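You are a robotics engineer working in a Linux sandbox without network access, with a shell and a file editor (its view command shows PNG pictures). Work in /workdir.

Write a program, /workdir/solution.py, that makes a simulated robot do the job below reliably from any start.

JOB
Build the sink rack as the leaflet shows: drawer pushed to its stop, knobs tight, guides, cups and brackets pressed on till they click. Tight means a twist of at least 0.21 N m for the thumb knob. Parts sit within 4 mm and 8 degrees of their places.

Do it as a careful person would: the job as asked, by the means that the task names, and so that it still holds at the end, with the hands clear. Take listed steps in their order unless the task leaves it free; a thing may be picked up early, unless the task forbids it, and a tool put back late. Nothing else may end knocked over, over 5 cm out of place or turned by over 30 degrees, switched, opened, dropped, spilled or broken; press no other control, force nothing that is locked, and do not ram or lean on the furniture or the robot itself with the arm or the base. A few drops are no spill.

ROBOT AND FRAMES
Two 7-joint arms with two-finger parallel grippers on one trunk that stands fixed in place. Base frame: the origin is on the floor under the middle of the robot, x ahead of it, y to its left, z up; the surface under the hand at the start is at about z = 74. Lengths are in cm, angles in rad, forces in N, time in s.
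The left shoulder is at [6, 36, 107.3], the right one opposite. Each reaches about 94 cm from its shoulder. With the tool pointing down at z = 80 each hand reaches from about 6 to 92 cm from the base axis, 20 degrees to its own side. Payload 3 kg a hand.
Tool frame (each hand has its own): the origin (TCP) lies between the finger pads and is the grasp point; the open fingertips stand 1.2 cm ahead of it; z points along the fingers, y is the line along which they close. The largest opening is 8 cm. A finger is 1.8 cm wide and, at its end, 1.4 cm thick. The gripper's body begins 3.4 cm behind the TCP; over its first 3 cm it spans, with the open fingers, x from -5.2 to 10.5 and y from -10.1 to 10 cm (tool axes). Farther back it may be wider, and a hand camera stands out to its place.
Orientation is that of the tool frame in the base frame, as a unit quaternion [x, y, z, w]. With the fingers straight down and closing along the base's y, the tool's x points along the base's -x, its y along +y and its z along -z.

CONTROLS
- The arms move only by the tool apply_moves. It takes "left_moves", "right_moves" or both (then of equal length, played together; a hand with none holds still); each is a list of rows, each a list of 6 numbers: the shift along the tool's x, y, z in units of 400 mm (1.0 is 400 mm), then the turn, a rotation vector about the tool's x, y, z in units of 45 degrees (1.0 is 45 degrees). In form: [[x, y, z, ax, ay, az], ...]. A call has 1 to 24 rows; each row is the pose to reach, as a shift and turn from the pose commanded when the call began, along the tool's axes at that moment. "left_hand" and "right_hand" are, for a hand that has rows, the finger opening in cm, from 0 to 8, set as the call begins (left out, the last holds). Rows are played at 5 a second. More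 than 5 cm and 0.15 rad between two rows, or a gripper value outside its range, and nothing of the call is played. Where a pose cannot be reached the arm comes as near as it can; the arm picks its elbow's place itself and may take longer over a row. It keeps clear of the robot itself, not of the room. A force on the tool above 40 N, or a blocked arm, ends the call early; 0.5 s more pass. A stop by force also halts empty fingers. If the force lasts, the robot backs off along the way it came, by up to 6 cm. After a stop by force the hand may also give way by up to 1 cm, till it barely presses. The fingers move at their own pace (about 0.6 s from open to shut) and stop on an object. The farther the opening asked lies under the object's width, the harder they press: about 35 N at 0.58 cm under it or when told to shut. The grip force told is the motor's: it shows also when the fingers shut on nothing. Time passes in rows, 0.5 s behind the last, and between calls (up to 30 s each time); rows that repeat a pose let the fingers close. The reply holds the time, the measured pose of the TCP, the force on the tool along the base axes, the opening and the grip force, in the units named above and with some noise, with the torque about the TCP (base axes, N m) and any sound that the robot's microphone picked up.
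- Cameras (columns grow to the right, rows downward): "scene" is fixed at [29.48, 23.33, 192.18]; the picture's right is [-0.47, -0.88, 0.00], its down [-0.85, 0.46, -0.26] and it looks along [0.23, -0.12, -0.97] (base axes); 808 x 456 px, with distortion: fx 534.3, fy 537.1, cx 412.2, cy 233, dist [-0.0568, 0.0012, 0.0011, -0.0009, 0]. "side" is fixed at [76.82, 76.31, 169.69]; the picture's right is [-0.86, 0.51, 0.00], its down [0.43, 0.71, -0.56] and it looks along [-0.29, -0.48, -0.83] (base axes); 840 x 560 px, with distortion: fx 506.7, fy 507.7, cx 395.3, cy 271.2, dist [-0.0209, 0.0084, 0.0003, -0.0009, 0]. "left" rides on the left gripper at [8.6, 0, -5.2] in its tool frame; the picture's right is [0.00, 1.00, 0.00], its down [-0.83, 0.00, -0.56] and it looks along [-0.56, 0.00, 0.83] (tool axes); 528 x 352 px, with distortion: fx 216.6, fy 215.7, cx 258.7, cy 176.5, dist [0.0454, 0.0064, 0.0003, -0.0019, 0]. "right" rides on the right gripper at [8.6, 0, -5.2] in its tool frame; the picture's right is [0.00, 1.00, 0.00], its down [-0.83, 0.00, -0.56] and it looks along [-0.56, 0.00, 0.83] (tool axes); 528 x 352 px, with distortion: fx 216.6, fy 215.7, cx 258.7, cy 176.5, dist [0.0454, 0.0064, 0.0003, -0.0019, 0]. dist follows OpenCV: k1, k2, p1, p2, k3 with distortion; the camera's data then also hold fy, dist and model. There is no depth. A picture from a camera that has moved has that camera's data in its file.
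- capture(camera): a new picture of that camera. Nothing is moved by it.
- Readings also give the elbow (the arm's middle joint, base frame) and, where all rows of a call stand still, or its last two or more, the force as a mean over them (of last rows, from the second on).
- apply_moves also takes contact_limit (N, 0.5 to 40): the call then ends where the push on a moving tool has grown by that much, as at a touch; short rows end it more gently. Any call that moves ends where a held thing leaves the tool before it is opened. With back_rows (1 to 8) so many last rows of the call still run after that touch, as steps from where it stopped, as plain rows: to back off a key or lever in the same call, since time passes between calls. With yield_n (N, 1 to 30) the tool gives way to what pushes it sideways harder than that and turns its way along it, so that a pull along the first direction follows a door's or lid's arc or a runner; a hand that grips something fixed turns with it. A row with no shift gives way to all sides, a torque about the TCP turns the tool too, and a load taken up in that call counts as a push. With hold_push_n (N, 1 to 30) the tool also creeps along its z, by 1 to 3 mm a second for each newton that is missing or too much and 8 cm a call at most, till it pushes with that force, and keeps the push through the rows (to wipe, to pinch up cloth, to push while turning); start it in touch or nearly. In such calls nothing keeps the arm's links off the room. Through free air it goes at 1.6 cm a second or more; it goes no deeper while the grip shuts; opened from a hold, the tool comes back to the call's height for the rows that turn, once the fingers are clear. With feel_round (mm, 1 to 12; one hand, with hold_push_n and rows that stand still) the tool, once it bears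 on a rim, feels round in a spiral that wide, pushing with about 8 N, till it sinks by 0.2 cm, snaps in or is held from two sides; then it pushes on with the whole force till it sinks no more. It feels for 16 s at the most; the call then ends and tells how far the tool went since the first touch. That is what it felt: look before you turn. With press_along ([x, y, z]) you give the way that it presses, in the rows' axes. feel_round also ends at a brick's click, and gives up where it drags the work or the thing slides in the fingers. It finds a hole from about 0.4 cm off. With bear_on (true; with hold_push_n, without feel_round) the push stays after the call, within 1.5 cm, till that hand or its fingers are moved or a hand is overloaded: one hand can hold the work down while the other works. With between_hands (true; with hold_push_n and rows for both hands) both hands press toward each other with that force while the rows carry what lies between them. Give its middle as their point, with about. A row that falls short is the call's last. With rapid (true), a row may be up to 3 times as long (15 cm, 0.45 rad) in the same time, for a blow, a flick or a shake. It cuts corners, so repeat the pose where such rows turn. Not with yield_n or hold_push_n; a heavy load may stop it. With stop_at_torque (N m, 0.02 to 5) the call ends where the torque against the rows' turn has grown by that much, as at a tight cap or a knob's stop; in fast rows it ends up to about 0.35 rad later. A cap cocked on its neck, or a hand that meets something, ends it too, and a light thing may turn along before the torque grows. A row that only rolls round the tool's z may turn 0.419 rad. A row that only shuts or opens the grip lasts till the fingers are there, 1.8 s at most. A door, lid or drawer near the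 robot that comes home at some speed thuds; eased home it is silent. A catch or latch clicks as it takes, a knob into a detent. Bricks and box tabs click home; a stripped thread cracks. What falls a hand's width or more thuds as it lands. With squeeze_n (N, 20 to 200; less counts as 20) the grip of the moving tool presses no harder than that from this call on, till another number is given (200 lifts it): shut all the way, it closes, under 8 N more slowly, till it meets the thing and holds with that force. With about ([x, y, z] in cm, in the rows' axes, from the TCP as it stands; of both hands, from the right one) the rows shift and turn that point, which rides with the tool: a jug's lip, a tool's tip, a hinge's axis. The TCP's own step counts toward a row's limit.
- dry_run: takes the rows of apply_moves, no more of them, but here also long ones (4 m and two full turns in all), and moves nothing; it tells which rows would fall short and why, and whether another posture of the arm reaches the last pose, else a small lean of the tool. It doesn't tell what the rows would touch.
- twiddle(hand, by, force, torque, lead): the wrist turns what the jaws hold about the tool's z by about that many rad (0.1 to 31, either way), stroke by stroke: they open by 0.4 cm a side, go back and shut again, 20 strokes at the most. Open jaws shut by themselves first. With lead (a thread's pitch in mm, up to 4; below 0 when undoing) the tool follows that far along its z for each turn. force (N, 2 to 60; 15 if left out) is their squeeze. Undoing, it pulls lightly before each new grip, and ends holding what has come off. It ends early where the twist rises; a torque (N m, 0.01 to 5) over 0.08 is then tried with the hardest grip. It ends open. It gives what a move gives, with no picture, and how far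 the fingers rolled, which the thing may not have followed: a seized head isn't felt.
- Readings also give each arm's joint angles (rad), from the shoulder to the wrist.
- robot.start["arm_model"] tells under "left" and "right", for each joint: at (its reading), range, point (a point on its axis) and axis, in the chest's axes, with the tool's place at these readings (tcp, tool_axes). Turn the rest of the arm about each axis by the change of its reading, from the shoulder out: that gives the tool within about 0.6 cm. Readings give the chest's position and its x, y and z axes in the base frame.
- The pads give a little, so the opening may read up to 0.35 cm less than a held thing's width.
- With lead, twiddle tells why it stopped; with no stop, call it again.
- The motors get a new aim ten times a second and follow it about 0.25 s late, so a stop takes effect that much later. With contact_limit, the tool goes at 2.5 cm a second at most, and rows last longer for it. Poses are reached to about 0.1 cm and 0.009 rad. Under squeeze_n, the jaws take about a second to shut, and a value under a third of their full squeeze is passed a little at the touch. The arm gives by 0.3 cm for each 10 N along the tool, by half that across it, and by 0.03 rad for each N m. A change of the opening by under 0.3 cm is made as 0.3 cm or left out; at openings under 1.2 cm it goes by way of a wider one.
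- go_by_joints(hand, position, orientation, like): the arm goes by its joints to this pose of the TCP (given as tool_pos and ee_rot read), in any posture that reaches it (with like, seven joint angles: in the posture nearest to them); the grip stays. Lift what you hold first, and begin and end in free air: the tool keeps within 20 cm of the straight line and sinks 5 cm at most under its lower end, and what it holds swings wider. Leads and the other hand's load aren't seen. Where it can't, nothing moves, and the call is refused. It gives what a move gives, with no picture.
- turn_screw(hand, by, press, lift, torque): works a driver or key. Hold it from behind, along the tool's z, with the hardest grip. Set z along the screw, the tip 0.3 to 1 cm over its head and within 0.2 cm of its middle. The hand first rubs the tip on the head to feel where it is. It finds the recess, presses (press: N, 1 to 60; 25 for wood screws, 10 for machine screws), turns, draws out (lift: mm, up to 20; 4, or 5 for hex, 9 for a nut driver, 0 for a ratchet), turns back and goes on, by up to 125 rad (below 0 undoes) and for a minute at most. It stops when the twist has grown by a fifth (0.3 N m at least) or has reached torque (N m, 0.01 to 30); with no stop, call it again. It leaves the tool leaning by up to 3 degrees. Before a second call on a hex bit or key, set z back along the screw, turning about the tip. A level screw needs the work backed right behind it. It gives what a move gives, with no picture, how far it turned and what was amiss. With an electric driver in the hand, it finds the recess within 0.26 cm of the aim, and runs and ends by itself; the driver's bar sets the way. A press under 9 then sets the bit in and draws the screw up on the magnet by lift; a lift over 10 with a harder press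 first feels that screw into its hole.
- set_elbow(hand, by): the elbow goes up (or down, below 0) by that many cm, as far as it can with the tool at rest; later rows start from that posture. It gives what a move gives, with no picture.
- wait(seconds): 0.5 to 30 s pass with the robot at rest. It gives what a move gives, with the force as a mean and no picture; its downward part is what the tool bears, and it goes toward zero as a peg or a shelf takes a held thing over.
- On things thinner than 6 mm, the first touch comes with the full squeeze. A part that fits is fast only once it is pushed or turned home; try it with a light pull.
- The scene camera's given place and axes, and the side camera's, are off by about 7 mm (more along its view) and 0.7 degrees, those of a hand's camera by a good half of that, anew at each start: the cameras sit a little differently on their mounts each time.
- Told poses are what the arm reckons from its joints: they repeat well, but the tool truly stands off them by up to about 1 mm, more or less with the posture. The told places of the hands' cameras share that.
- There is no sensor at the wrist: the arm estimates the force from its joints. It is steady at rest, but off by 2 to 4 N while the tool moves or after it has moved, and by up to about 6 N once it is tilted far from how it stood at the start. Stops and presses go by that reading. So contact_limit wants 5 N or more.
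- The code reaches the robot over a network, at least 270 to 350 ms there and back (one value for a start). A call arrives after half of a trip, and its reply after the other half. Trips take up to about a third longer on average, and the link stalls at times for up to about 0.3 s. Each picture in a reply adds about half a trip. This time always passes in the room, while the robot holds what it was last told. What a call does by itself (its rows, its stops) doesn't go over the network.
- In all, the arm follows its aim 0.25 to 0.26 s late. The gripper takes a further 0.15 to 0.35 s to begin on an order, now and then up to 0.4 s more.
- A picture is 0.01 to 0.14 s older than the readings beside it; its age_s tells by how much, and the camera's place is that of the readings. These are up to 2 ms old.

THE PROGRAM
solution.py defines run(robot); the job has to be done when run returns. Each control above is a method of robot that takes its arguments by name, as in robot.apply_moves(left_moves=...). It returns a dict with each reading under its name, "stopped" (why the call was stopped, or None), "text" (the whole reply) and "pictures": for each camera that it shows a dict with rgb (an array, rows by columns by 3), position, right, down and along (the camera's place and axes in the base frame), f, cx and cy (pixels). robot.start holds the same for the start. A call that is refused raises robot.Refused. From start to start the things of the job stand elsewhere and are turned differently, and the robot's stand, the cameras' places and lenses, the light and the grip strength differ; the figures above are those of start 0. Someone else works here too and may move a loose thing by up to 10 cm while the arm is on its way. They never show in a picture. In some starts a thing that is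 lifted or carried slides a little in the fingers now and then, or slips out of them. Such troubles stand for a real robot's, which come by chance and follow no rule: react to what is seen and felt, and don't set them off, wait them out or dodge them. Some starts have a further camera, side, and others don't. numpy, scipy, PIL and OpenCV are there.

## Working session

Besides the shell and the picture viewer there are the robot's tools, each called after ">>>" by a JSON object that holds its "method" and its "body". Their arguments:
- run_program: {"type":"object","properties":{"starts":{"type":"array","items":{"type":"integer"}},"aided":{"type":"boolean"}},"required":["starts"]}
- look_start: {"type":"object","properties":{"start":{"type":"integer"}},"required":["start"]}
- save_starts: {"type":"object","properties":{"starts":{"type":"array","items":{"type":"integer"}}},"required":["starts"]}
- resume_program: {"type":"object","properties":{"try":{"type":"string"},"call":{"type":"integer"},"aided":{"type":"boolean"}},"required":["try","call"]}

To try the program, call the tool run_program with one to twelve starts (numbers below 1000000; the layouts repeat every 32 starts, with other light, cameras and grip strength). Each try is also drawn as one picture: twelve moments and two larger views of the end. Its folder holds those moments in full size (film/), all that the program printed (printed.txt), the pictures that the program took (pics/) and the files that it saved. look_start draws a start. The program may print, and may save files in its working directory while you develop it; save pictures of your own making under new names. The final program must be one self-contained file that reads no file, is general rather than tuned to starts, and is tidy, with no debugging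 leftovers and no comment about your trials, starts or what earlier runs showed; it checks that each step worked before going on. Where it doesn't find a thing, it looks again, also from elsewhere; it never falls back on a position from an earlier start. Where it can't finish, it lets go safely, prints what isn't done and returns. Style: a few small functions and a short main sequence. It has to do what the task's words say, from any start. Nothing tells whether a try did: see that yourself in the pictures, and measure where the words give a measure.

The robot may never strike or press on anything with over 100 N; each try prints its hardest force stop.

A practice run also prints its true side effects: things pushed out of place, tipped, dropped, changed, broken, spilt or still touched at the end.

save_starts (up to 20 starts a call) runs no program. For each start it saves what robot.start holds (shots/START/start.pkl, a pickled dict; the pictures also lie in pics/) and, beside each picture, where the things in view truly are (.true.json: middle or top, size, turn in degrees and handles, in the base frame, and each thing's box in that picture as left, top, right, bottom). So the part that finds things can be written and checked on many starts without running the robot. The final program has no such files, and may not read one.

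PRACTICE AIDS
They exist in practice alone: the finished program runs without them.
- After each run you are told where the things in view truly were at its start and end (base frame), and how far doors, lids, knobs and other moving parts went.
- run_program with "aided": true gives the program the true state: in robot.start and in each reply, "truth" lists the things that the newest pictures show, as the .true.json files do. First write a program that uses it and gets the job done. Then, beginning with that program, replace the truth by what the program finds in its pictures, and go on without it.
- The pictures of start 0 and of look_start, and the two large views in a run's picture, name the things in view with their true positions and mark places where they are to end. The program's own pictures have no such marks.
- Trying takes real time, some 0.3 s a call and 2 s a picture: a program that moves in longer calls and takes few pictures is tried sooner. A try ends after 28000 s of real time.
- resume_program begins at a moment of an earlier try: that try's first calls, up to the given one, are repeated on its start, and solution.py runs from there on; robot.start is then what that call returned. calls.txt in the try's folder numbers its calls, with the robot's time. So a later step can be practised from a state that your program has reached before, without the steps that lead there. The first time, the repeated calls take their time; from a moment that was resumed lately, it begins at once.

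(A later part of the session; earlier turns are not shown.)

```bash
cd /workdir && cat src/g_hold.py
```

```text
# ------------------------------------------------------------------ choosing grips

HANDOVER = 3.0


def loosely(grip):
    """The grip as it is for letting go."""
    return replace(grip, play=max(0.3, (1.4 - grip.width) / 2), give=0.02)


def fitted_in(grip, pose, relief, points):
    """The grip, if need be narrower or shallower, so that the hand has room round a thing in that pose."""
    tool, best = pose @ grip.pose, replace(grip, cost=np.inf)
    for trial, extra in ((grip, 0), (replace(grip, play=min(grip.play, 0.4)), 1.2)):
        back = max(0, 0.1 - relief.headroom(carry(tool, hand_skin(trial.width, trial.opening)), relief.top)) / -tool[2, 2]
        room = back <= grip.give and outside(trial.boxes(), carry(inv(backed(tool, back + 0.25)), points))
        cost = grip.cost + extra + 4 * back + 4 * max(0, 0.7 - room) + 1 + tool[2, 2]
        if room > (0.12 if extra else 0.3) and cost < best.cost:
            best = replace(trial, pose=backed(grip.pose, back), cost=cost, give=grip.give - back)
        if room > 0.5 and back < 0.2:
            break
    return best


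def weigh_grips(arms, thing, grips, world):
    """Each grip as it suits the thing among those of the world, and its cost for each arm; endless where there is no way."""
    others = [other for other in world if other is not thing]
    relief = Relief(others, arms[0].shop.ground)
    points = np.vstack([carry(other.pose, other.kind.shape.points) for other in others])
    points = points[np.argsort(np.linalg.norm(points - thing.middle, axis=1))[:2500]]
    tools = thing.pose @ np.array([grip.pose for grip in grips])
    costs, upright = np.full((len(arms), len(grips)), np.inf), tools[:, 2, 2] < -0.6
    for arm, row in zip(arms, costs) if upright.any() else ():
        row[upright] = np.maximum(*(arm.costs(backed(tools[upright], way), relief)[0] for way in (0, 6)))
    grips = [fitted_in(grip, thing.pose, relief, points) if reached else grip for grip, reached in zip(grips, np.isfinite(costs).any(0))]
    return grips, costs + [grip.cost for grip in grips]


def grip_of(arm):
    return loosely(replace(arm.grip, pose=inv(arm.hold), cost=0))


def place_costs(arm, place):
    """What it costs to fit the load as it is held, for each of its like poses."""
    kind, grip = arm.load.kind, grip_of(arm)
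    grips = [replace(grip, pose=same @ grip.pose, cost=0 if grip.fits else np.inf) for same in kind.alike]
    return weigh_grips([arm], Thing(kind, place), grips, arm.shop.things)[1][0]


def pass_costs(kind, grip, least_room=0.15):
    """What it costs to pass the part from that grip to each grip of the other hand."""
    room = box_gaps(loosely(grip).boxes(), np.array([other.boxes() for other in kind.grips]),
                    inv(grip.pose) @ np.array([other.pose for other in kind.grips]))
    return np.where(room > least_room, HANDOVER + 4 * np.maximum(0, 0.7 - room) + [other.cost for other in kind.grips], np.inf)


@functools.cache
def all_pass_costs(kind):
    rows = {family: pass_costs(kind, grip) for family, grip in {grip.family: grip for grip in kind.grips}.items()}
    return np.array([rows[grip.family] for grip in kind.grips])


def costs_to_go(shop, kind, place, world):
    """For each arm and each grip: the least cost of getting the part, so held, to its place."""
    fitting = [loosely(grip) for grip in kind.grips if grip.fits]
    costs, families = weigh_grips(shop.arms, Thing(kind, place), fitting, world)[1], np.array([grip.family for grip in fitting])
    direct = to_go = np.array([costs[:, families == grip.family].min(1, initial=np.inf) for grip in kind.grips]).T
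    for _ in range(3 * np.isinf(direct).any()):
        to_go = np.minimum(direct, (all_pass_costs(kind) + to_go[::-1, None]).min(2))
    return to_go


def best_pick(arms, thing, world, to_go=0, grips=None):
    """The cost, arm and grip of the best way to take the thing, by its own grips or by those given."""
    grips, costs = weigh_grips(arms, thing, grips or thing.kind.grips, world)
    side, k = np.unravel_index((costs + to_go + arms[0].shop.whims(costs)).argmin(), costs.shape)
    return (costs + to_go)[side, k], arms[side], grips[k]


# ------------------------------------------------------------------ holding

HELD = np.array([0.15, 0.06, 0.12, 0.025, 0.04, 0.02])
SLID = np.array([0.45, 0, 0.45, 0, 0.14, 0])


def tool_basis(tool, thing):
    """Turns steps along and about the tool's axes into steps of the thing about its middle."""
    basis = np.kron(np.eye(2), tool[:3, :3])
    basis[:3, 3:] = np.cross(tool[:3, :3].T, thing.middle - tool[:3, 3]).T
    return basis


def load_seen(arm, views):
    """The load as the views show it in the fingers."""
    kind, tool, others, views = arm.load.kind, arm.pose, arm.shop.things, [view.of_load() for view in views]
    stayed = Thing(kind, tool @ arm.hold)
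    basis, judge = tool_basis(tool, stayed), Judge(kind, stayed.middle, views, others)
    slid = Thing(kind, judge.climb(stayed.pose, SLID, 50, basis)[1])
    merits = [np.sqrt(fit(thing, views, others, HELD, basis) * max(0, judge.score(thing.pose))) for thing in (stayed, slid)]
    has_slid = merits[1] > max(0.3, 1.15 * merits[0] + 0.02)
    DEBUG and print('  held', arm.side, len(views), round(arm.width, 2), np.round(merits, 2), *((twist(inv(tool) @ t.pose @ inv(arm.hold)) * [1, 1, 1, 57, 57, 57]).round(2) for t in (stayed, slid)[:1 + int(has_slid)]), 'SLID' * int(has_slid))
    return slid if has_slid else stayed


def strayed(thing, pose):
    """How far any point of the thing is from where it would be in that pose."""
    corners = thing.kind.shape.corners
    return np.linalg.norm(carry(thing.pose, corners) - carry(pose, corners), axis=1).max()


def see_load(arm, views):
    """Corrects by the views how the load sits in the fingers; returns by how much."""
    seen = load_seen(arm, views)
    change = strayed(seen, arm.pose @ arm.hold)
    arm.load.pose, arm.hold = seen.pose, inv(arm.pose) @ seen.pose
    return change


def creep(arm, goal, step=0.5, limit=12):
    """Moves gently to the goal; tells whether it got there without a touch."""
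    stopped = arm.play(between(arm.pose, goal, step) + [goal], contact_limit=limit)['stopped']
    DEBUG and stopped and print('  touch', np.round(gap(arm.pose, goal), 2), arm.reading('wrist_force'), stopped[-60:])
    return not stopped


def clasp(arm, thing, grip):
    """Moves in from in front of the grip and closes the fingers on the thing. A shallow grip goes as deep as it can."""
    goal = thing.pose @ grip.pose
    arm.slide(backed(goal, 2.8), 1.2, opening=grip.opening)
    if not (creep(arm, goal) if grip.give > 0.3 else creep(arm, backed(goal, 0.6)) and creep(arm, backed(goal, -0.25), 0.12, 7)):
        arm.slide(backed(arm.pose, 0.12))
    for _ in range(2):
        short = -(inv(goal) @ arm.pose)[2, 3]
        if short > min(grip.give, 0.3) + 0.2 or not arm.play([arm.pose] * 3, 0)['stopped']:
            break
    DEBUG and print('  clasp', arm.side, grip.width, arm.width, arm.reading('grasp_force'), arm.reading('wrist_force'), round(short, 2))
    if not -min(0.4, grip.width / 2) < arm.width - grip.width < 0.15 or arm.reading('grasp_force') < 20:
        arm.play([arm.pose] * 2, grip.opening)
        arm.slide(backed(goal, 6), 1)
        raise Trouble(f'the {arm.side} hand did not get hold of the {thing.kind.name}')
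    arm.load, arm.grip, arm.hold = thing, grip, inv(backed(grip.pose, short))


def let_go(arm):
    """Opens the fingers; the load stays where it is."""
    load, arm.load = arm.load, None
    load.pose = arm.pose @ arm.hold
    if not arm.other.load:
        arm.shop.things.append(load)
    arm.play([arm.pose] * 2, loosely(arm.grip).opening)


def press(arm, force, poses=(), rows=12, **options):
    """Pushes straight down with that force, and keeps the push through the poses."""
    reply = arm.play([arm.pose] * rows + list(poses), hold_push_n=force, press_along=(-arm.pose[2, :3]).tolist(), **options)
    DEBUG and print('  press', force, options, brief(reply))
    return reply


def come_before(arm, thing, grip, views):
    """Brings the open hand in front of the grip, and corrects the thing's pose by a last picture."""
    arm.travel(backed(thing.pose @ grip.pose, 6), WIDEST)
    view, before, others = capture(arm), thing.pose, arm.shop.without(thing)
    worth = merit(Thing(thing.kind, before), [view], others)
    DEBUG and print('  front', round(worth, 2))
    if worth < DOUBTFUL:
        raise Trouble(f'the {thing.kind.name} has moved')
    merit(thing, views + [view], others, thing.kind.slack(before) * (0.5, 0.5, 0.3, 0.1, 0.1, 0.5))
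    DEBUG and print('  shift', np.round(gap(before, thing.pose), 2))


def pick_up(shop, thing, views, to_go=0):
    """Lifts the thing that the views show; returns the arm that holds it."""
    cost, arm, grip = best_pick(shop.arms, thing, shop.things, to_go)
    DEBUG and print('pick', thing.kind.name, thing.middle.round(1), arm.side, grip.pose[:3, 3].round(1), grip.width, grip.play, round(cost, 1), round(grip.cost, 1), round(grip.give, 2), (thing.pose @ grip.pose)[:3, 2].round(2))
    if np.isinf(cost):
        raise Trouble(f'there is no way to take the {thing.kind.name}')
    come_before(arm, thing, grip, views)
    clasp(arm, thing, grip)
    shop.things.remove(thing)
    arm.slide(raised(arm.pose, 2.5), 0.6)
    arm.slide(raised(arm.pose, 3))
    DEBUG and load_seen(arm, [capture(arm)])
    return arm


# ------------------------------------------------------------------ moving things to where they can be taken

EASY, AWKWARD = 4.5, 6.0


def open_places(arm, world):
    """Poses in which the arm can lay its load on a flat, free part of the table, and their costs; the roomiest first."""
    shop, kind, count = arm.shop, arm.load.kind, 6000
    relief = Relief(world, shop.ground)
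    ways = np.array([turn(Z, yaw) @ rest @ same for rest in kind.rests for same in kind.alike for yaw in range(0, 360, 15)])
    upright = -(ways @ inv(arm.hold))[:, 2, 2]
    poses = ways[RANDOM.choice(np.flatnonzero(upright >= upright.max() - 0.05), count)]
    spots = RANDOM.uniform((30, -70), (85, 80), (count, 2))
    floors, corners = Relief.under(spots, relief.top), carry(poses, kind.shape.corners)
    poses[:, :3, 3] = np.c_[spots, floors - corners[..., 2].min(1)]
    points = carry(poses, kind.shape.points[::len(kind.shape.points) // 60])
    touching, cramped = (Relief.under(points, layer).max(1) > floors + 0.05 for layer in (relief.near, relief.wide))
    free = np.flatnonzero((floors < TABLE + 0.5) & ~touching & shop.on_table(points, 4.5 if kind.spin is None else 9).all(1))
    costs = 30 * cramped + Relief.under(spots, relief.crowding) + np.linalg.norm(spots - shop.base.middle[:2], axis=1) / 12
    free = free[np.argsort(costs[free])[:900]]
    costs = costs[free] + (arm.costs(poses[free] @ inv(arm.hold), relief)[0] if len(free) else 0)
    best = {tuple(spots[k] // 4): (cost, poses[k]) for cost, k in sorted(zip(costs, free), reverse=True) if cost < np.inf}
    return sorted(best.values(), key=lambda place: place[0])


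def put_down(arm, later=(), to_go=0, clear_of=None):
    """Lays the load where it is easily taken again, also among the things as they will stand later,
    and where it leaves a hand room at the thing that it is to keep clear of."""
    def suits(pose):
        fits = np.isfinite(weigh_grips([arm], Thing(kind, raised(pose, 0.2)), [grip_of(arm)], shop.things)[1]).all()
        grips = clear_of and clear_of.kind.grips + pins(clear_of, clear_of.middle)
        return fits and (not clear_of or best_pick(shop.arms, clear_of, [*shop.things, Thing(kind, pose)], grips=grips)[0] < np.inf)

    shop, kind = arm.shop, arm.load.kind
    places = ((cost / 3 + min(50, best_pick(shop.arms, Thing(kind, pose), later or shop.things, to_go)[0]), pose)
              for cost, pose in open_places(arm, [*shop.things, *later]) if suits(pose))
    for _, pose in sorted(itertools.islice(places, 14), key=lambda place: place[0])[:3]:
        DEBUG and print('put down', kind.name, pose[:3, 3].round(1))
        tool = pose @ inv(arm.hold)
        arm.travel(raised(tool, 2.5))
        if not (creep(arm, raised(tool, 0.6)) and creep(arm, raised(tool, -0.7), 0.15, 6)):
            let_go(arm)
            return arm.withdraw(6)
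    raise Trouble(f'there is no room to lay the {kind.name} down')


def pins(thing, spot):
    """Grips that press with shut fingers on the top of the thing at that spot."""
    height = Relief.under(spot[:2] + np.vstack([circle(0.4), circle(0.9)]), Relief([thing], np.zeros(Relief.SIZE)).top).max()
    upright = turn(Z, np.degrees(np.arctan2(*thing.pose[1::-1, 1])))
    grips = [grip for yaw in range(0, 180, 30)
             for grip in pinch(np.r_[spot[:2], height], -Z, (upright @ turn(Z, yaw))[:3, 1], 0, leaning(20, 35), play=0, give=0.15)]
    return [replace(grip, pose=inv(thing.pose) @ grip.pose) for grip in grips]


def bear_on(arm, tool):
    """Brings the shut fingers down on what stands under that pose; tells whether they bear on it."""
    arm.slide(backed(tool, 2.8), 1.2, opening=0)
    return creep(arm, raised(tool, 0.7)) and not creep(arm, raised(tool, -0.5), 0.15, 6)


def free_ways(shop, thing, others):
    """Shifts by which the thing can slide without meeting anything, rolling or nearing the table's edge; the shortest first."""
    relief, points = Relief(others, shop.ground), carry(thing.pose, thing.kind.shape.points)
    axis = None if thing.kind.spin is None else thing.pose[:3, :3] @ thing.kind.spin

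    def caught(way):
        return (Relief.under(points + way, relief.top) > points[:, 2] + 0.3).mean()

    def free(way):
        rolls = axis is not None and abs(axis[2]) < 0.8 and abs(np.cross(axis, way)[2]) > 1
        return not rolls and caught(way) <= caught(0) * (np.linalg.norm(way) < 2.5) and shop.on_table(points + way, 2.5).all()

    headings = [turn(Z, heading)[:3, 0] for heading in range(0, 360, 15)]
    for distance in range(1, 23):
        headings = [heading for heading in headings if free(distance * heading)]
        if distance in (2, 4, 6, 9, 13, 17, 22):
            yield from sorted((distance * heading for heading in headings), key=lambda way: Relief.under(thing.middle + way, relief.crowding))[:8]


def plan_drag(shop, thing, wanted):
    """The arm, the pin and the shift that draw the thing to the nearest place that is wanted, or None."""
    others = [other for other in shop.without(thing) if not (thing.fitted and other.fitted)]
    grips, costs = weigh_grips(shop.arms, thing, pins(thing, thing.middle), shop.things)
    for way in free_ways(shop, thing, others) if np.isfinite(costs).any() else ():
        moved = [Thing(thing.kind, shift(way * part) @ thing.pose) for part in (0.35, 0.7, 1)]
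        goal = laid_flat(moved[-1], others)[0]
        total = costs + (sum(weigh_grips(shop.arms, stage, grips, others)[1] for stage in moved) if wanted(goal) else np.inf)
        if np.isfinite(total).any():
            side, k = np.unravel_index((total + shop.whims(total)).argmin(), total.shape)
            return shop.arms[side], grips[k], way
    return None


def drag(thing, views, arm, pin, way):
    """Draws the thing along the table under the shut fingers."""
    DEBUG and print('drag', thing.kind.name, thing.middle.round(1), way.round(1), (thing.pose @ pin.pose)[:3, 2].round(2))
    come_before(arm, thing, pin, views)
    if bear_on(arm, thing.pose @ pin.pose):
        press(arm, 16 if thing.kind is BASE else 7, between(arm.pose, shift(way) @ arm.pose, 0.35), 3)
        arm.shop.move(thing, shift(way) @ thing.pose)
    arm.withdraw(6)


def scrutinise(shop, thing):
    """Looks closely at the thing and corrects its pose and those of its neighbours; returns the views."""
    views = inspect(shop.handiest_arm(thing.middle), thing)
    if not views:
        shop.forget(thing)
        raise Trouble(f'the {thing.kind.name} is not where it was')
    for other in shop.without(thing):
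        if np.linalg.norm(other.middle - thing.middle) < other.kind.shape.radius + thing.kind.shape.radius + 3 and not other.fitted:
            (settle if other.kind in COUNTS else refit)(other, views, shop.without(other))
    return views


def ease(shop, thing, *gone):
    """The cost of the easiest grip on the thing, once those others are gone."""
    return best_pick(shop.arms, thing, shop.without(thing, *gone))[0]


def way_out(shop, thing):
    """A drag that makes the thing easy to take, or at least possible, or else brings it nearer; None if it needs none or has none."""
    cost = ease(shop, thing)
    wishes = [lambda goal, bar=bar: ease(shop, goal, thing) < bar for bar in (EASY, 2 * AWKWARD) if cost > bar + 1.5]
    if np.isinf(cost) and shop.reach(thing.middle) > FULL_REACH:
        wishes += [lambda goal, gain=gain: shop.reach(goal.middle) < shop.reach(thing.middle) - gain for gain in (4, 1)]
    return next(filter(None, (plan_drag(shop, thing, wish) for wish in wishes)), None)


def hindrance(shop, thing):
    """The smallest loose part without which the thing could be taken or dragged, or None."""
    for other in sorted(shop.without(thing), key=lambda other: other.kind.shape.radius):
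        if other.kind in COUNTS and not other.fitted and within(18, thing.middle)(other.middle) and ease(shop, other) < np.inf:
            cleared = copy.copy(shop)
            cleared.things = shop.without(other)
            if ease(cleared, thing) < np.inf or way_out(cleared, thing):
                return other
    return None


def free_up(shop, thing):
    """Looks at the thing and, while no grip on it is easy, drags it clear or takes a neighbour away. Returns views of it."""
    for _ in range(4):
        views = scrutinise(shop, thing)
        if plan := way_out(shop, thing):
            drag(thing, views, *plan)
        elif other := np.isinf(ease(shop, thing)) and hindrance(shop, thing):
            put_down(pick_up(shop, other, scrutinise(shop, other)), finished(shop), clear_of=thing)
        else:
            return views
    return scrutinise(shop, thing)


def take(shop, things, to_go):
    """Takes the handiest of the things by a grip that leads to its place; returns the arm that holds it."""
    def effort(thing):
        cost = best_pick(shop.arms, thing, shop.things, to_go)[0]
        plan = np.isinf(cost) and way_out(shop, thing)
        freed = Thing(thing.kind, shift(plan[2]) @ thing.pose) if plan else thing
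        return shop.whims(0) + (cost if cost < np.inf else 30 + min(20, ease(shop, freed, thing)))

    for _ in range(3):
        thing = min(things, key=effort)
        views = free_up(shop, thing)
        cost, _, grip = best_pick(shop.arms, thing, shop.things, to_go)
        if np.isfinite(cost) and grip.cost < max(AWKWARD, ease(shop, thing) + 2):
            break
        put_down(pick_up(shop, thing, views), to_go=to_go)
    return pick_up(shop, thing, views, to_go)


# ------------------------------------------------------------------ passing from hand to hand

def meeting(giver, grip):
    """Poses of the two tools in which the other hand can take the load by that grip, or None."""
    shop, taker, count = giver.shop, giver.other, 9000
    tools = np.tile(SAME, (count, 1, 1))
    tools[:, :3, :3] = Rotation.random(count, random_state=RANDOM).as_matrix()
    tools[:, :3, 3] = RANDOM.uniform((42, -22, 84), (70, 28, 108), (count, 3))
    pairs = np.stack([tools, tools @ giver.hold @ grip.pose], axis=1)
    ahead = pairs[:, :, :3, 2]
    inward = ahead[..., 1] * -np.sign([giver.pivots[0, 1], taker.pivots[0, 1]])
    pairs = pairs[((inward > 0.1) & (ahead[..., 2] < 0.15) & (ahead[..., 0] > -0.5)).all(1) & shop.on_table(tools[:, :3, 3], 10)][:700]
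    relief, spot = shop.relief(), pairs[:, 0, :3, 3]
    costs = (spot[:, 2] - TABLE) / 8 + Relief.under(spot, relief.crowding) / 3 + np.maximum(0, 20 - Relief.under(spot, shop.table)) / 6
    for way in (0, 13):
        best = np.argsort(costs)[:700 if way == 0 else 60]
        pairs, costs, joints = pairs[best], costs[best], []
        for arm, goals in zip((giver, taker), backed(pairs, way).swapaxes(0, 1)):
            strain, postures = arm.costs(goals, relief)
            costs = costs + strain + np.linalg.norm(postures - arm.joints, axis=1) / 10
            costs[relief.headroom(carry(goals, arm.outline()[::3]), relief.wide) < 2] = np.inf
            joints.append(postures)
        costs[giver.arm_gaps(*joints) < 2] = np.inf
    DEBUG and print('  meeting', np.isfinite(costs).sum(), costs.min().round(1), pairs[costs.argmin(), 0, :3, 3].round(), pairs[costs.argmin(), :, :3, 2].round(2).tolist())
    return pairs[costs.argmin()] if np.isfinite(costs).any() else None


def hand_over(giver, grip, tools):
    """Passes the load to the other hand, which takes it by that grip."""
    taker, load = giver.other, giver.load
    try:
        taker.travel(backed(tools[1], 13), WIDEST, 2)
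    except Blocked:
        giver.park()
        taker.travel(backed(tools[1], 13), WIDEST, 2)
    giver.travel(backed(tools[0], 13), None, 2)
    if gap(taker.pose, backed(tools[1], 13))[0] > 1:
        taker.travel(backed(tools[1], 13), WIDEST, 2)
    giver.slide(tools[0])
    try:
        taker.slide(backed(tools[1], 6))
        see_load(giver, [capture(giver), capture(taker)])
        if not np.isfinite(pass_costs(load.kind, grip_of(giver), -0.05)[load.kind.grips.index(grip)]):
            raise Trouble(f'the {load.kind.name} has slid in the fingers')
        clasp(taker, load, grip)
        let_go(giver)
        giver.withdraw(7)
        see_load(taker, [capture(taker), capture(giver)])
    finally:
        (giver if taker.load else taker).withdraw(9)


def fetch(shop, kind, place):
    """Gets a part of that kind into a hand that can fit it; returns that arm, and which of its like poses the part is to take."""
    in_the_way = [thing for thing in shop.loose(kind) if within(3.5, Thing(kind, place).middle)(thing.middle) and thing.middle[2] > place[2, 3] - 5]
    to_go = costs_to_go(shop, kind, place, shop.without(*in_the_way))
    if np.isinf(to_go).all():
        raise Trouble(f'no hand can reach the place of the {kind.name}')
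    arm = shop.holder or take(shop, in_the_way or shop.loose(kind), to_go)
    for _ in range(6):
        direct, onward = place_costs(arm, place), pass_costs(kind, grip_of(arm)) + to_go[shop.arms.index(arm.other)]
        DEBUG and print('  options', arm.side, direct.min().round(1), onward.min().round(1), onward.argmin())
        better = (kind.grips[k] for k in np.argsort(onward + shop.whims(onward))[:8] if onward[k] < direct.min())
        grip, tools = next(((grip, tools) for grip in better if (tools := meeting(arm, grip)) is not None), (None, None))
        if grip:
            hand_over(arm, grip, tools)
            arm = arm.other
        elif np.isfinite(direct).any():
            return arm, kind.alike[direct.argmin()]
        else:
            break
    put_down(arm, to_go=to_go)
    raise Trouble(f'that grip on the {kind.name} does not take it to its place')
```

```bash
cd /workdir && cat src/e_look.py src/f_stock.py dev/hooks.py dev/m_try.py
```

```text
# ------------------------------------------------------------------ looking

SLANTS = (20, 34, 48)


def capture(arm):
    return View(arm, arm.shop.call('capture', camera=arm.side)['pictures'][arm.side])


def vantages(arm, points, distance, slants, left_out):
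    """Tool poses from which the camera looks at the points, the lines of sight, and the cost of each."""
    middle, relief, in_sight = points.mean(0), arm.shop.relief(), arm.shop.relief(*left_out)
    headings, rolls = (range(0, 360, 20), (0, 180)) if arm.other.load else (range(0, 360, 30), (0,))
    cameras = np.array([shift(middle) @ turn(Z, heading) @ turn(X, 180 - slant) @ shift(0, 0, -distance * stretch) @ turn(Z, roll)
                        for heading, slant, stretch, roll in itertools.product(headings, slants, (1, 1.25, 1.55, 1.95), rolls)])
    tools, eyes = cameras @ inv(MOUNT), cameras[:, :3, 3]
    costs, joints = arm.costs(tools, relief)
    costs += 2.5 * (np.linalg.norm(eyes - middle, axis=1) / distance - 1)
    if arm.other.load:
        for kind, pose in ((hand_kind(round(arm.other.width, 1)), arm.other.pose), (arm.other.load.kind, arm.other.pose @ arm.other.hold)):
            costs += [5 * kind.shape.hides(carry(inv(pose), points), carry(inv(pose), eye)).mean() for eye in eyes]
        costs[arm.gaps(joints) < 3.2] = np.inf
    costs[relief.headroom(carry(tools, arm.outline()), relief.wide) < 1.5] = np.inf
    rays = unit(eyes[:, None] - points)
    sights = points[:, None] + rays[:, :, None] * np.arange(1.5, distance, 0.5)[:, None]
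    costs += 5 * (in_sight.headroom(sights, in_sight.top) < -0.3).mean(1)
    return tools, unit(eyes - middle), costs


def look(arm, points, distance, count, slants=SLANTS, left_out=(), had=()):
    """Pictures of the points from several sides, other than those of the views already had."""
    points, views = np.atleast_2d(points), []
    tools, lines, costs = vantages(arm, points, distance, slants, left_out)

    def likeness(line):
        return 6 * np.maximum(0, 1 - np.linalg.norm(lines - line, axis=1) / 0.85)

    costs += sum(likeness(unit(view.eye - points.mean(0))) for view in had)
    for _ in range(count + 5):
        if len(views) == count or not np.isfinite(costs).any():
            break
        best = np.argmin(costs + np.linalg.norm(twist(inv(arm.pose) @ tools)[:, 3:], axis=1) * 0.4)
        try:
            arm.travel(tools[best], None if arm.load else WIDEST)
            views.append(capture(arm))
        except Blocked as trouble:
            print(trouble)
        costs += likeness(lines[best])
        costs[best] = np.inf
    return views


class Shop:
    """The robot, its arms and what is known of the things on the table."""

    def __init__(self, robot):
        self.robot, self.readings, self.things = robot, dict(robot.start), []
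        self.arms = [Arm(self, 'left'), Arm(self, 'right')]
        self.known, self.table, self.ground = False, None, np.full(Relief.SIZE, TABLE, np.float32)
        self.clicks, self.pops, self.setbacks, self.last_seen = 0, 0, 0, {}

    def call(self, name, **arguments):
        """Gives an order to the robot; counts the catches heard to take or to let go, and notices a load that is lost."""
        try:
            reply = getattr(self.robot, name)(**arguments)
        except self.robot.Refused as refusal:
            raise Blocked(f'the robot refused: {refusal}') from refusal
        self.readings.update(reply)
        heard = ''.join(line for line in reply.get('text', '').splitlines() if line.startswith('heard'))
        self.clicks += heard.count('snap')
        self.pops += heard.count('pop')
        for arm in self.arms:
            if arm.load and arm.width < min(arm.grip.width / 2, 0.6):
                lost, arm.load = Thing(arm.load.kind, arm.pose @ arm.hold), None
                self.last_seen[lost.kind] = lost
                raise Trouble(f'the {lost.kind.name} has left the {arm.side} hand')
        return reply

    @property
    def base(self):
        return self.all(BASE)[0]

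    @property
    def holder(self):
        return next((arm for arm in self.arms if arm.load), None)

    def move(self, thing, pose):
        """Notes a new pose of the thing; the parts of the rack move together."""
        change = pose @ inv(thing.pose)
        for other in self.things:
            if other is thing or thing.fitted and other.fitted:
                other.pose = change @ other.pose

    def missing(self, kind):
        """How many things of that kind are not accounted for."""
        return COUNTS[kind] - len(self.all(kind)) - any(arm.load and arm.load.kind is kind for arm in self.arms)

    def whims(self, costs):
        """Random extra costs that grow with each setback, so that a step is tried in new ways."""
        return RANDOM.random(np.shape(costs)) * 1.5 * self.setbacks

    def forget(self, thing):
        self.things.remove(thing)
        self.last_seen[thing.kind] = thing

    def all(self, kind):
        return [thing for thing in self.things if thing.kind is kind]

    def without(self, *left_out):
        return [thing for thing in self.things if thing not in left_out]

    def relief(self, *left_out):
        return Relief(self.without(*left_out) if self.known else [UNSEEN], self.ground)

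    def loose(self, kind):
        return [thing for thing in self.all(kind) if not thing.fitted]

    def on_table(self, spot, margin):
        return Relief.under(spot, self.table) > margin

    def reach(self, spot):
        """How far out the nearer arm has to reach for the spot."""
        return min(arm.reach(spot) for arm in self.arms)

    def at_hand(self, spot):
        return self.on_table(spot, -1.5) and self.reach(spot) < 95

    def handiest_arm(self, spot):
        return min(self.arms, key=lambda arm: abs(arm.reach(spot) - EASY_REACH))


# ------------------------------------------------------------------ taking stock

def table_top(views):
    """Map of how far inside the table's edge each spot is."""
    bright = (plan(views, 'pale', TABLE) > 0.45).astype(np.uint8)
    outlines = cv2.findContours(cv2.morphologyEx(bright, cv2.MORPH_OPEN, np.ones((7, 7))), cv2.RETR_EXTERNAL, cv2.CHAIN_APPROX_SIMPLE)[0]
    areas = [cv2.contourArea(outline) for outline in outlines]
    top = np.zeros_like(bright)
    cv2.fillConvexPoly(top, cv2.convexHull(np.vstack([o for o, area in zip(outlines, areas) if area > max(areas) / 5])), 1)
    return Relief.CELL * (cv2.distanceTransform(top, cv2.DIST_L2, 3) - cv2.distanceTransform(1 - top, cv2.DIST_L2, 3))


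def cloths(views):
    """Heights of the cloths on the table."""
    cloth = (plan(views, 'blue', TABLE + 1) + plan(views, 'red', TABLE + 1) > 0.35).astype(np.uint8)
    cloth = cv2.morphologyEx(cloth, cv2.MORPH_CLOSE, np.ones((3, 3)))
    cloth &= cv2.dilate(cv2.erode(cloth, np.ones((19, 19))), np.ones((49, 49)))
    return TABLE + np.minimum(4, 1.5 * Relief.CELL * cv2.distanceTransform(cloth, cv2.DIST_L2, 3))


def likeliest(kind, poses, views, others):
    """The merit and pose of a big thing that stands level near one of the poses."""
    judge = Judge(kind, carry(np.array(poses), kind.shape.middle).mean(0), views, others, 5, 10)
    best = np.argsort([judge.score(pose) for pose in poses])[-3:]
    things = [Thing(kind, judge.climb(poses[k], kind.spread(poses[k]) * ALONG_TABLE / 2, 50)[1]) for k in best]
    return best_of((merit(thing, views, others, kind.slack(thing.pose) * (2, 2, 0, 0, 0, 1)), thing.pose) for thing in things)


def furnish(shop, kind, poses, views):
    """Adds a tray or the leaflet, which stands near one of the poses."""
    worth, pose = likeliest(kind, poses, views, shop.things)
    if worth:
        shop.things.append(Thing(kind, pose))


def behind(base):
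    """Where the leaflet may stand."""
    return [shift(base.middle[0] + x, base.middle[1] + y, TABLE) @ turn(Z, yaw) @ LEAFLET.rests[0]
            for x in np.arange(14, 31, 1.5) for y in np.arange(-9, 10, 1.5) for yaw in range(-105, -74, 6)]


def beneath(part):
    """Where the tray under a part may lie."""
    return [shift(part.middle[0] + x, part.middle[1] + y, TABLE) @ turn(Z, -90) for x in range(-17, 6, 2) for y in range(-13, 10, 2)]


def survey(shop, forward, sideways, distance, slants):
    """Pictures of the whole table."""
    views = []
    for arm, columns in zip(shop.arms, sideways):
        for k, y in enumerate(columns):
            for x in forward[::(-1) ** k]:
                views += look(arm, (x, y, TABLE), distance, 1, slants)
    return views


def calibrate(arm):
    """Finds how the hand's camera really sits, from pictures of the base; returns these."""
    base, others = arm.shop.base, arm.shop.without(arm.shop.base)
    for _ in range(3):
        views = look(arm, carry(base.pose, [(u, v, 2) for u, v in STUDS]), 19, 5, (8, 30, 48))
        for reach in (1, 1.5, 1):
            trial, arm.camera_fix, agreement = Thing(BASE, base.pose), SAME, 0
            for _ in range(2 * (len(views) > 3)):
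                trial.pose[2, 3] = TABLE
                agreement = fit(trial, views, others, BASE.slack(base.pose) * (reach, reach, 0.2, 0.5, 0.5, reach), camera_spread=CAMERA_SLACK)
            DEBUG and print(arm.side, len(views), round(agreement, 2), (twist(arm.camera_fix) * [1, 1, 1, 57, 57, 57]).round(2), trial.middle.round(2))
            if agreement > 0.33:
                base.pose = trial.pose
                return views
        arm.camera_fix = SAME
        inspect(arm, base)
    raise Trouble(f'the {arm.side} camera cannot be calibrated')


def within(distance, middle):
    return lambda spot: np.linalg.norm((spot - middle)[:2]) < distance


def close_views(arm, thing, count=2, farther=0, had=(), slants=SLANTS):
    """Pictures of the thing; a free other hand takes those that this one cannot."""
    points, views = carry(thing.pose, thing.kind.shape.points[::len(thing.kind.shape.points) // 14]), []
    for taker in (arm,) if arm.shop.holder else (arm, arm.other):
        if len(views) < count:
            views += look(taker, points, 10 + thing.kind.shape.radius + farther, count - len(views), slants, [thing], [*had, *views])
    return views


def inspect(arm, thing):
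    """Looks closely at a loose thing, or for it round its place, and corrects its pose. Returns the views that show it."""
    shop, kind = arm.shop, thing.kind
    for count, farther in ((2, 0), (2, 10), (3, 0)):
        views = close_views(arm, thing, count, farther)
        worth, pose = search(kind, views, shop.without(thing), within(14, thing.middle), [thing.pose])
        DEBUG and print('inspect', kind.name, thing.middle.round(1), len(views), round(worth, 2), pose is None or np.round(gap(pose, thing.pose), 1))
        moved = worth > DOUBTFUL and np.linalg.norm(carry(pose, kind.shape.middle) - thing.middle)
        if worth > DOUBTFUL:
            thing.pose = pose
        if worth > SURE and moved < 3 and not farther:
            return views
        if worth < DOUBTFUL and farther:
            break
    return []


def gather(shop, kind, views, closely, leads=()):
    """Adds what the views show of the missing things of that kind."""
    refuted = []
    while shop.missing(kind) and len(refuted) < 3:
        worth, pose = search(kind, views, shop.things, lambda spot: shop.at_hand(spot) and not any(near(spot) for near in refuted), leads)
        DEBUG and print('gather', kind.name, round(worth, 2), pose is None or carry(pose, kind.shape.middle).round(1))
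        if worth < DOUBTFUL:
            return
        thing, leads = Thing(kind, pose), ()
        shop.things.append(thing)
        if closely and not inspect(shop.handiest_arm(thing.middle), thing):
            shop.things.remove(thing)
            refuted.append(within(3, carry(pose, kind.shape.middle)))


def look_again(shop, kind):
    """Looks for a missing thing round and under where one was last seen, then all over the table. It may now lie askew."""
    if kind in shop.last_seen:
        last, relief = shop.last_seen.pop(kind), shop.relief()
        kind.leans = kind.leans or [turn(axis, side * 8) for axis in (X, Y) for side in SIDES]
        last.pose = raised(last.pose, -relief.headroom(carry(last.pose, kind.shape.points), relief.top))
        shop.things.append(last)
        ring = last.middle + np.c_[circle(5, sides=8), np.zeros(8)]
        views = look(shop.handiest_arm(last.middle), ring, 22 + kind.shape.radius / 2, 4, (10, 25, 40), [last])
        shop.things.remove(last)
        gather(shop, kind, views, True, [last.pose])
    if shop.missing(kind):
        forward = np.arange(RANDOM.uniform(36, 46), 92, 16)
        sideways = np.array([(14, 31, 48, 65), (2, -15, -32, -49)]) + RANDOM.uniform(-6, 6)
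        gather(shop, kind, survey(shop, forward, sideways, 21, (5, 15, 28)), True)


def find_big_parts(shop):
    """Surveys the table, if need be again from elsewhere, till the big parts are found; returns the views."""
    views = []
    for offset in (0, 7, -7):
        views += survey(shop, np.add((50, 76), offset), np.add(((12, 35, 58), (10, -15, -40)), offset), 33, (10, 22))
        shop.table = table_top(views)
        for kind in (BASE, DRAWER, POST, SHELF, CUP):
            gather(shop, kind, views, False)
        if not any(map(shop.missing, (BASE, DRAWER, POST, SHELF))):
            break
    for kind in filter(shop.missing, (BASE, DRAWER, SHELF)):
        raise Trouble(f'the {kind.name} is nowhere to be seen')
    return views


def take_stock(shop):
    """Finds all the parts and the things round them, and calibrates the cameras."""
    overview = find_big_parts(shop)
    views, cloth = list(overview), cloths(overview)
    base = shop.base
    furnish(shop, LEAFLET, behind(base), views)
    base.fitted, shop.known, shop.ground = True, True, np.maximum(cloth, TABLE + 4)
    for arm in shop.arms[::-1]:
        views += calibrate(arm)
    shop.things = shop.without(*shop.all(CUP))
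    furnish(shop, DRAWER_TRAY, beneath(shop.all(DRAWER)[0]), views)
    furnish(shop, SHELF_TRAY, beneath(shop.all(SHELF)[0]), views)
    for thing in shop.without(base):
        (settle if thing.kind in COUNTS else refit)(thing, views, shop.without(thing))
    small = (CUP, ROD, BRACKET, KNOB, GUIDE)
    for kind in small:
        gather(shop, kind, views, False)
    shop.table, shop.ground = table_top(overview), cloths(overview)
    for kind in (DRAWER, *small):
        for thing in shop.all(kind):
            if not inspect(shop.handiest_arm(thing.middle), thing):
                shop.things.remove(thing)
        gather(shop, kind, views, True)


CAMERA_SLACK = np.repeat([0.25, 0.005], 3)
DEBUG = 0
import os,pickle,time,builtins,traceback
START=int(os.getcwd().split('start')[-1]) if 'start' in os.getcwd() else -1
_log=open('log.txt','w'); _states=[]; _shop=[]
DEBUG=1
KINDS={k:v for k,v in list(globals().items()) if isinstance(v,Kind)}; KNAME={v:k for k,v in KINDS.items()}
def print(*a):
    t=_shop[0].readings['clock'] if _shop else 0
    builtins.print('%4.0f'%t,*a,file=_log,flush=True)
def say(*a): print(*a); builtins.print(*a)
def state_of(shop):
    pack=lambda t:(KNAME[t.kind],t.pose.copy(),t.fitted)
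    return dict(clock=shop.readings['clock'],calls=shop.ncalls,things=[pack(t) for t in shop.things],
      arms={a.side:dict(pose=a.pose,width=a.width,fix=a.camera_fix,hold=a.hold,load=a.load and pack(a.load),joints=a.joints) for a in shop.arms})
_init,_call,_capture=Shop.__init__,Shop.call,capture
def _i(self,robot): _init(self,robot); self.ncalls=0; _shop[:]=[self]
def _c(self,name,**kw):
    self.ncalls+=1; r=_call(self,name,**kw)
    for l in r.get('text','').split('\n'):
        if 'heard' in l: print('SOUND',l[:100])
    if r.get('stopped') and ('contact_limit' not in kw or 'left the' in r['stopped']): print('STOP',self.ncalls,r['stopped'][:150])
    return r
Shop.__init__,Shop.call=_i,_c; Shop.KEEP=('clicks','pops')
def capture(arm):
    v=_capture(arm); s=state_of(arm.shop); s['side']=arm.side; _states.append(s); v.number=arm.shop.ncalls
    with open('states.pkl','ab') as f: pickle.dump(s,f)
    return v
def snapshot(shop,name='end'):
    s=state_of(shop); s.update(table=None if shop.table is None else shop.table.astype(np.float16),ground=shop.ground.astype(np.float16)); pickle.dump(s,open(name+'.pkl','wb'))
def checkpoint(shop,name):
    if not any(a.load for a in shop.arms) or 1:
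        shop.call('wait',seconds=0.5)
    d=dict(state_of(shop),table=None if shop.table is None else shop.table.astype(np.float16),ground=shop.ground.astype(np.float16),fitted=[t.fitted for t in shop.things],
           start={k:v for k,v in shop.first.items() if k!='pictures'},grips={a.side:a.load and vars(a.grip) for a in shop.arms},
           extra={k:getattr(shop,k) for k in getattr(shop,'KEEP',())})
    pickle.dump(d,open('cp_%s.pkl'%name,'wb')); print('CHECKPOINT',name,shop.ncalls)
def restore(robot):
    import json
    if 'arm_model' in robot.start and robot.start['clock']<1: shop=Shop(robot); shop.first=robot.start; return shop,None
    import glob
    cps=[(f,pickle.load(open(f,'rb'))) for f in glob.glob('/workdir/runs/*_start%d/cp_*.pkl'%START)]
    f,d=min(cps,key=lambda c:abs(c[1]['clock']-robot.start['clock'])+np.abs(c[1]['arms']['left']['joints']-robot.start['left_joint angles']).sum()*20+np.abs(c[1]['arms']['right']['joints']-robot.start['right_joint angles']).sum()*20)
    class R: start=d['start']
    shop=Shop(R); shop.robot=robot; shop.first=d['start']; shop.readings.update(robot.start); shop.ncalls=d['calls']
    mk=lambda p:Thing(KINDS[p[0]],p[1])
    shop.things=[mk(p) for p in d['things']]
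    for t,k in zip(shop.things,d['fitted']): t.fitted=k
    for a in shop.arms:
        s=d['arms'][a.side]; a.camera_fix,a.hold=s['fix'],s['hold']
        if s['load']: a.load=mk(s['load']); a.grip=Grip(**d['grips'][a.side])
    shop.table,shop.ground,shop.known=d['table'] if d['table'].dtype!=np.uint8 else d['table']*20.-10,d['ground'].astype(np.float32),True
    shop.__dict__.update(d.get('extra',{}))
    say('resumed',f,d['clock'],robot.start['clock']); return shop,f.split('cp_')[-1][:-4]

def brief(reply):
    return ' | '.join(l for l in reply['text'].split('\n') if not l.startswith(('left_','right_','chest','clock')) and 'joints allow' not in l).replace('; the commanded pose is now the measured one','')

def borrow(robot):
    """the map of an earlier try of this start, to skip the stock taking"""
    import glob
    f=sorted(glob.glob('/workdir/runs/*_start%d/cp_0.pkl'%START))
    f=[x for x in f if os.path.dirname(x)!=os.getcwd()][-1]; d=pickle.load(open(f,'rb')); shop=Shop(robot); shop.first=robot.start
    shop.things=[Thing(KINDS[p[0]],p[1],p[2]) for p in d['things']]
    for a in shop.arms: a.camera_fix=d['arms'][a.side]['fix']
    shop.table,shop.ground,shop.known=d['table'] if d['table'].dtype!=np.uint8 else d['table']*20.-10,d['ground'].astype(np.float32),True
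    return shop
def run(robot):
    import resource
    shop,name=restore(robot); t=time.process_time(); failed=[]
    try:
        if name is None: take_stock(shop); name='0'
        for k in range(int(name),17):
            checkpoint(shop,k)
            try: ok=persist(shop,STEPS[k])
            except Exception: ok=False; say(traceback.format_exc()[-700:])
            if not ok:
                failed.append(k)
                if k<8 or len(failed)>1: break
            if shop.readings['clock']>LIMIT: failed.append('time'); break
        checkpoint(shop,k+1); say('secure',secure(shop),shop.clicks,shop.pops)
        stand_clear(shop)
    except Exception: say(traceback.format_exc())
    snapshot(shop); say('failed',failed,'cpu',round(time.process_time()-t),'MB',resource.getrusage(0).ru_maxrss//1000)
LIMIT=3600
```

```bash
cd /workdir && grep -n -E "STEP|CHECKPOINT|twiddle|stop|STOP|thud|pop" runs/023_start36/log.txt | cut -c1-200 | head -90
```

```text
35: 324 CHECKPOINT 0 112
63: 442 CHECKPOINT 1 176
92: 562 CHECKPOINT 2 239
111: 651 CHECKPOINT 3 285
127: 708 CHECKPOINT 4 315
143: 766 CHECKPOINT 5 346
160: 831 CHECKPOINT 6 379
176: 890 CHECKPOINT 7 410
193: 955 CHECKPOINT 8 444
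216:1071   twiddle fingers rolled: 3.107 | strokes: 3 [-0.17  0.15 -0.18] [1.2 0.2 0.4] 4.23 -2.681
218:1114   twiddle fingers rolled: 10.001 | strokes: 4 [-0.38 -0.06 -0.12] [-1.7  1.9  1.4] 4.32 -2.995
220:1177   twiddle fingers rolled: 12.008 | strokes: 6 [-0.12 -0.16  0.02] [-1.3  0.3  1.2] 4.26 -2.1
222:1232   twiddle fingers rolled: 12.008 | strokes: 6 [-0.48  0.22  0.07] [1.  1.9 0.1] 4.15 -1.55
224:1248 STOP 511 the twist at the wrist rose to the torque asked for
225:1248   twiddle fingers rolled: 0.471 | strokes: 2 | stopped: the twist at the wrist rose to the torque asked for [-0.21 -0.2  -0.1 ] [-1.6  0.6 -1.3] 4.18 -1.093
229:1258 CHECKPOINT 9 518
252:1361 STOP 574 stopped in row 4 (left hand): it sank and bears again, or is held from two sides; the commanded pose is now the measured one
253:1361   press 10 {'feel_round': 4} the left tool went since the first touch: [-0.11, -0.24, -0.5] | stopped in row 4 (left hand): it sank and bears again, or is held from two sides
254:1378   twiddle fingers rolled: 3.107 | strokes: 3 [-0.36 -0.1  -0.12] [-0.2  1.7  0.9] 4.23 -2.016
256:1422   twiddle fingers rolled: 10.001 | strokes: 5 [-0.3  -0.07 -0.02] [-1.2  2.2 -0.2] 4.23 -2.515
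258:1475   twiddle fingers rolled: 12.008 | strokes: 5 [-0.19 -0.15 -0.08] [-1.3  1.1  1.8] 4.23 -1.969
260:1529   twiddle fingers rolled: 12.008 | strokes: 6 [-0.08  0.25  0.05] [ 1.6 -0.3  0.4] 4.21 -1.442
262:1561 STOP 588 the twist at the wrist rose to the torque asked for
263:1561   twiddle fingers rolled: 3.229 | strokes: 4 | stopped: the twist at the wrist rose to the torque asked for [-0.07 -0.1  -0.02] [-1.8  0.5 -0.5] 4.26 -0.803
267:1570 CHECKPOINT 10 595
308:1804 SOUND heard: thud
309:1804 STOP 699 stopped in row 15 (right hand): the force on the tool passed its limit at 44 N (the readings are from after the stop); the commanded pose is now the m
310:1804 the right arm was stopped: stopped in row 15 (right hand): the force on the tool passed its limit at 44 N (the readings are from after the stop); the commanded pose is now the measured one
311:1814 STOP 702 stopped in row 12 (left hand): the force on the tool passed its limit at 40 N (the readings are from after the stop); the commanded pose is now the me
312:1814 the left arm was stopped: stopped in row 12 (left hand): the force on the tool passed its limit at 40 N (the readings are from after the stop); the commanded pose is now the measured one
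319:1871 STOP 725 stopped in row 11 (left hand): the force on the tool passed its limit at 47 N (the readings are from after the stop); the commanded pose is now the me
320:1871 the left arm was stopped: stopped in row 11 (left hand): the force on the tool passed its limit at 47 N (the readings are from after the stop); the commanded pose is now the measured one
321:1873 STOP 726 stopped in row 4 (left hand): the force on the tool passed its limit at 42 N (the readings are from after the stop); the commanded pose is now the mea
322:1873 the left arm was stopped: stopped in row 4 (left hand): the force on the tool passed its limit at 42 N (the readings are from after the stop); the commanded pose is now the measured one
323:1875 STOP 727 stopped in row 5 (left hand): the force on the tool passed its limit at 53 N (the readings are from after the stop); the commanded pose is now the mea
324:1875 the left arm was stopped: stopped in row 5 (left hand): the force on the tool passed its limit at 53 N (the readings are from after the stop); the commanded pose is now the measured one
325:1876 STOP 728 stopped in row 5 (left hand): the force on the tool passed its limit at 49 N (the readings are from after the stop); the commanded pose is now the mea
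326:1876 the left arm was stopped: stopped in row 5 (left hand): the force on the tool passed its limit at 49 N (the readings are from after the stop); the commanded pose is now the measured one
327:1878 STOP 729 stopped in row 4 (left hand): the force on the tool passed its limit at 44 N (the readings are from after the stop); the commanded pose is now the mea
328:1878 the left arm was stopped: stopped in row 4 (left hand): the force on the tool passed its limit at 44 N (the readings are from after the stop); the commanded pose is now the measured one
329:1880 STOP 730 stopped in row 2 (left hand): the force on the tool passed its limit at 40 N (the readings are from after the stop); the commanded pose is now the mea
330:1880 the left arm was stopped: stopped in row 2 (left hand): the force on the tool passed its limit at 40 N (the readings are from after the stop); the commanded pose is now the measured one
331:1881 STOP 731 stopped in row 5 (left hand): the force on the tool passed its limit at 40 N (the readings are from after the stop); the commanded pose is now the mea
332:1881 the left arm was stopped: stopped in row 5 (left hand): the force on the tool passed its limit at 40 N (the readings are from after the stop); the commanded pose is now the measured one
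334:1890 STOP 735 stopped in row 7 (left hand): the force on the tool passed its limit at 40 N (the readings are from after the stop); the commanded pose is now the mea
335:1890 the left arm was stopped: stopped in row 7 (left hand): the force on the tool passed its limit at 40 N (the readings are from after the stop); the commanded pose is now the measured one
336:1892 STOP 736 stopped in row 7 (left hand): the force on the tool passed its limit at 49 N (the readings are from after the stop); the commanded pose is now the mea
337:1892 the left arm was stopped: stopped in row 7 (left hand): the force on the tool passed its limit at 49 N (the readings are from after the stop); the commanded pose is now the measured one
338:1895 STOP 737 stopped in row 11 (left hand): the force on the tool passed its limit at 40 N (the readings are from after the stop); the commanded pose is now the me
339:1895 the left arm was stopped: stopped in row 11 (left hand): the force on the tool passed its limit at 40 N (the readings are from after the stop); the commanded pose is now the measured one
347:1990 STOP 779 stopped in row 8 (left hand): the force on the tool passed its limit at 40 N (the readings are from after the stop); the commanded pose is now the mea
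348:1990 the left arm was stopped: stopped in row 8 (left hand): the force on the tool passed its limit at 40 N (the readings are from after the stop); the commanded pose is now the measured one
355:2136 CHECKPOINT 11 852
389:2344 STOP 946 stopped in row 11 (left hand): the force on the tool passed its limit at 47 N (the readings are from after the stop); the commanded pose is now the me
390:2344 the left arm was stopped: stopped in row 11 (left hand): the force on the tool passed its limit at 47 N (the readings are from after the stop); the commanded pose is now the measured one
391:2346 STOP 947 stopped in row 5 (left hand): the force on the tool passed its limit at 46 N (the readings are from after the stop); the commanded pose is now the mea
392:2346 the left arm was stopped: stopped in row 5 (left hand): the force on the tool passed its limit at 46 N (the readings are from after the stop); the commanded pose is now the measured one
393:2348 STOP 948 stopped in row 5 (left hand): the force on the tool passed its limit at 49 N (the readings are from after the stop); the commanded pose is now the mea
394:2348 the left arm was stopped: stopped in row 5 (left hand): the force on the tool passed its limit at 49 N (the readings are from after the stop); the commanded pose is now the measured one
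395:2350 STOP 949 stopped in row 3 (left hand): the force on the tool passed its limit at 59 N (the readings are from after the stop); the commanded pose is now the mea
396:2350 the left arm was stopped: stopped in row 3 (left hand): the force on the tool passed its limit at 59 N (the readings are from after the stop); the commanded pose is now the measured one
397:2352 SOUND heard: pop
398:2352 STOP 950 stopped in row 7 (left hand): the force on the tool passed its limit at 49 N (the readings are from after the stop); the commanded pose is now the mea
399:2352 the left arm was stopped: stopped in row 7 (left hand): the force on the tool passed its limit at 49 N (the readings are from after the stop); the commanded pose is now the measured one
406:2612 SOUND heard: thud, thud, thud
411:2826 CHECKPOINT 12 1214
```

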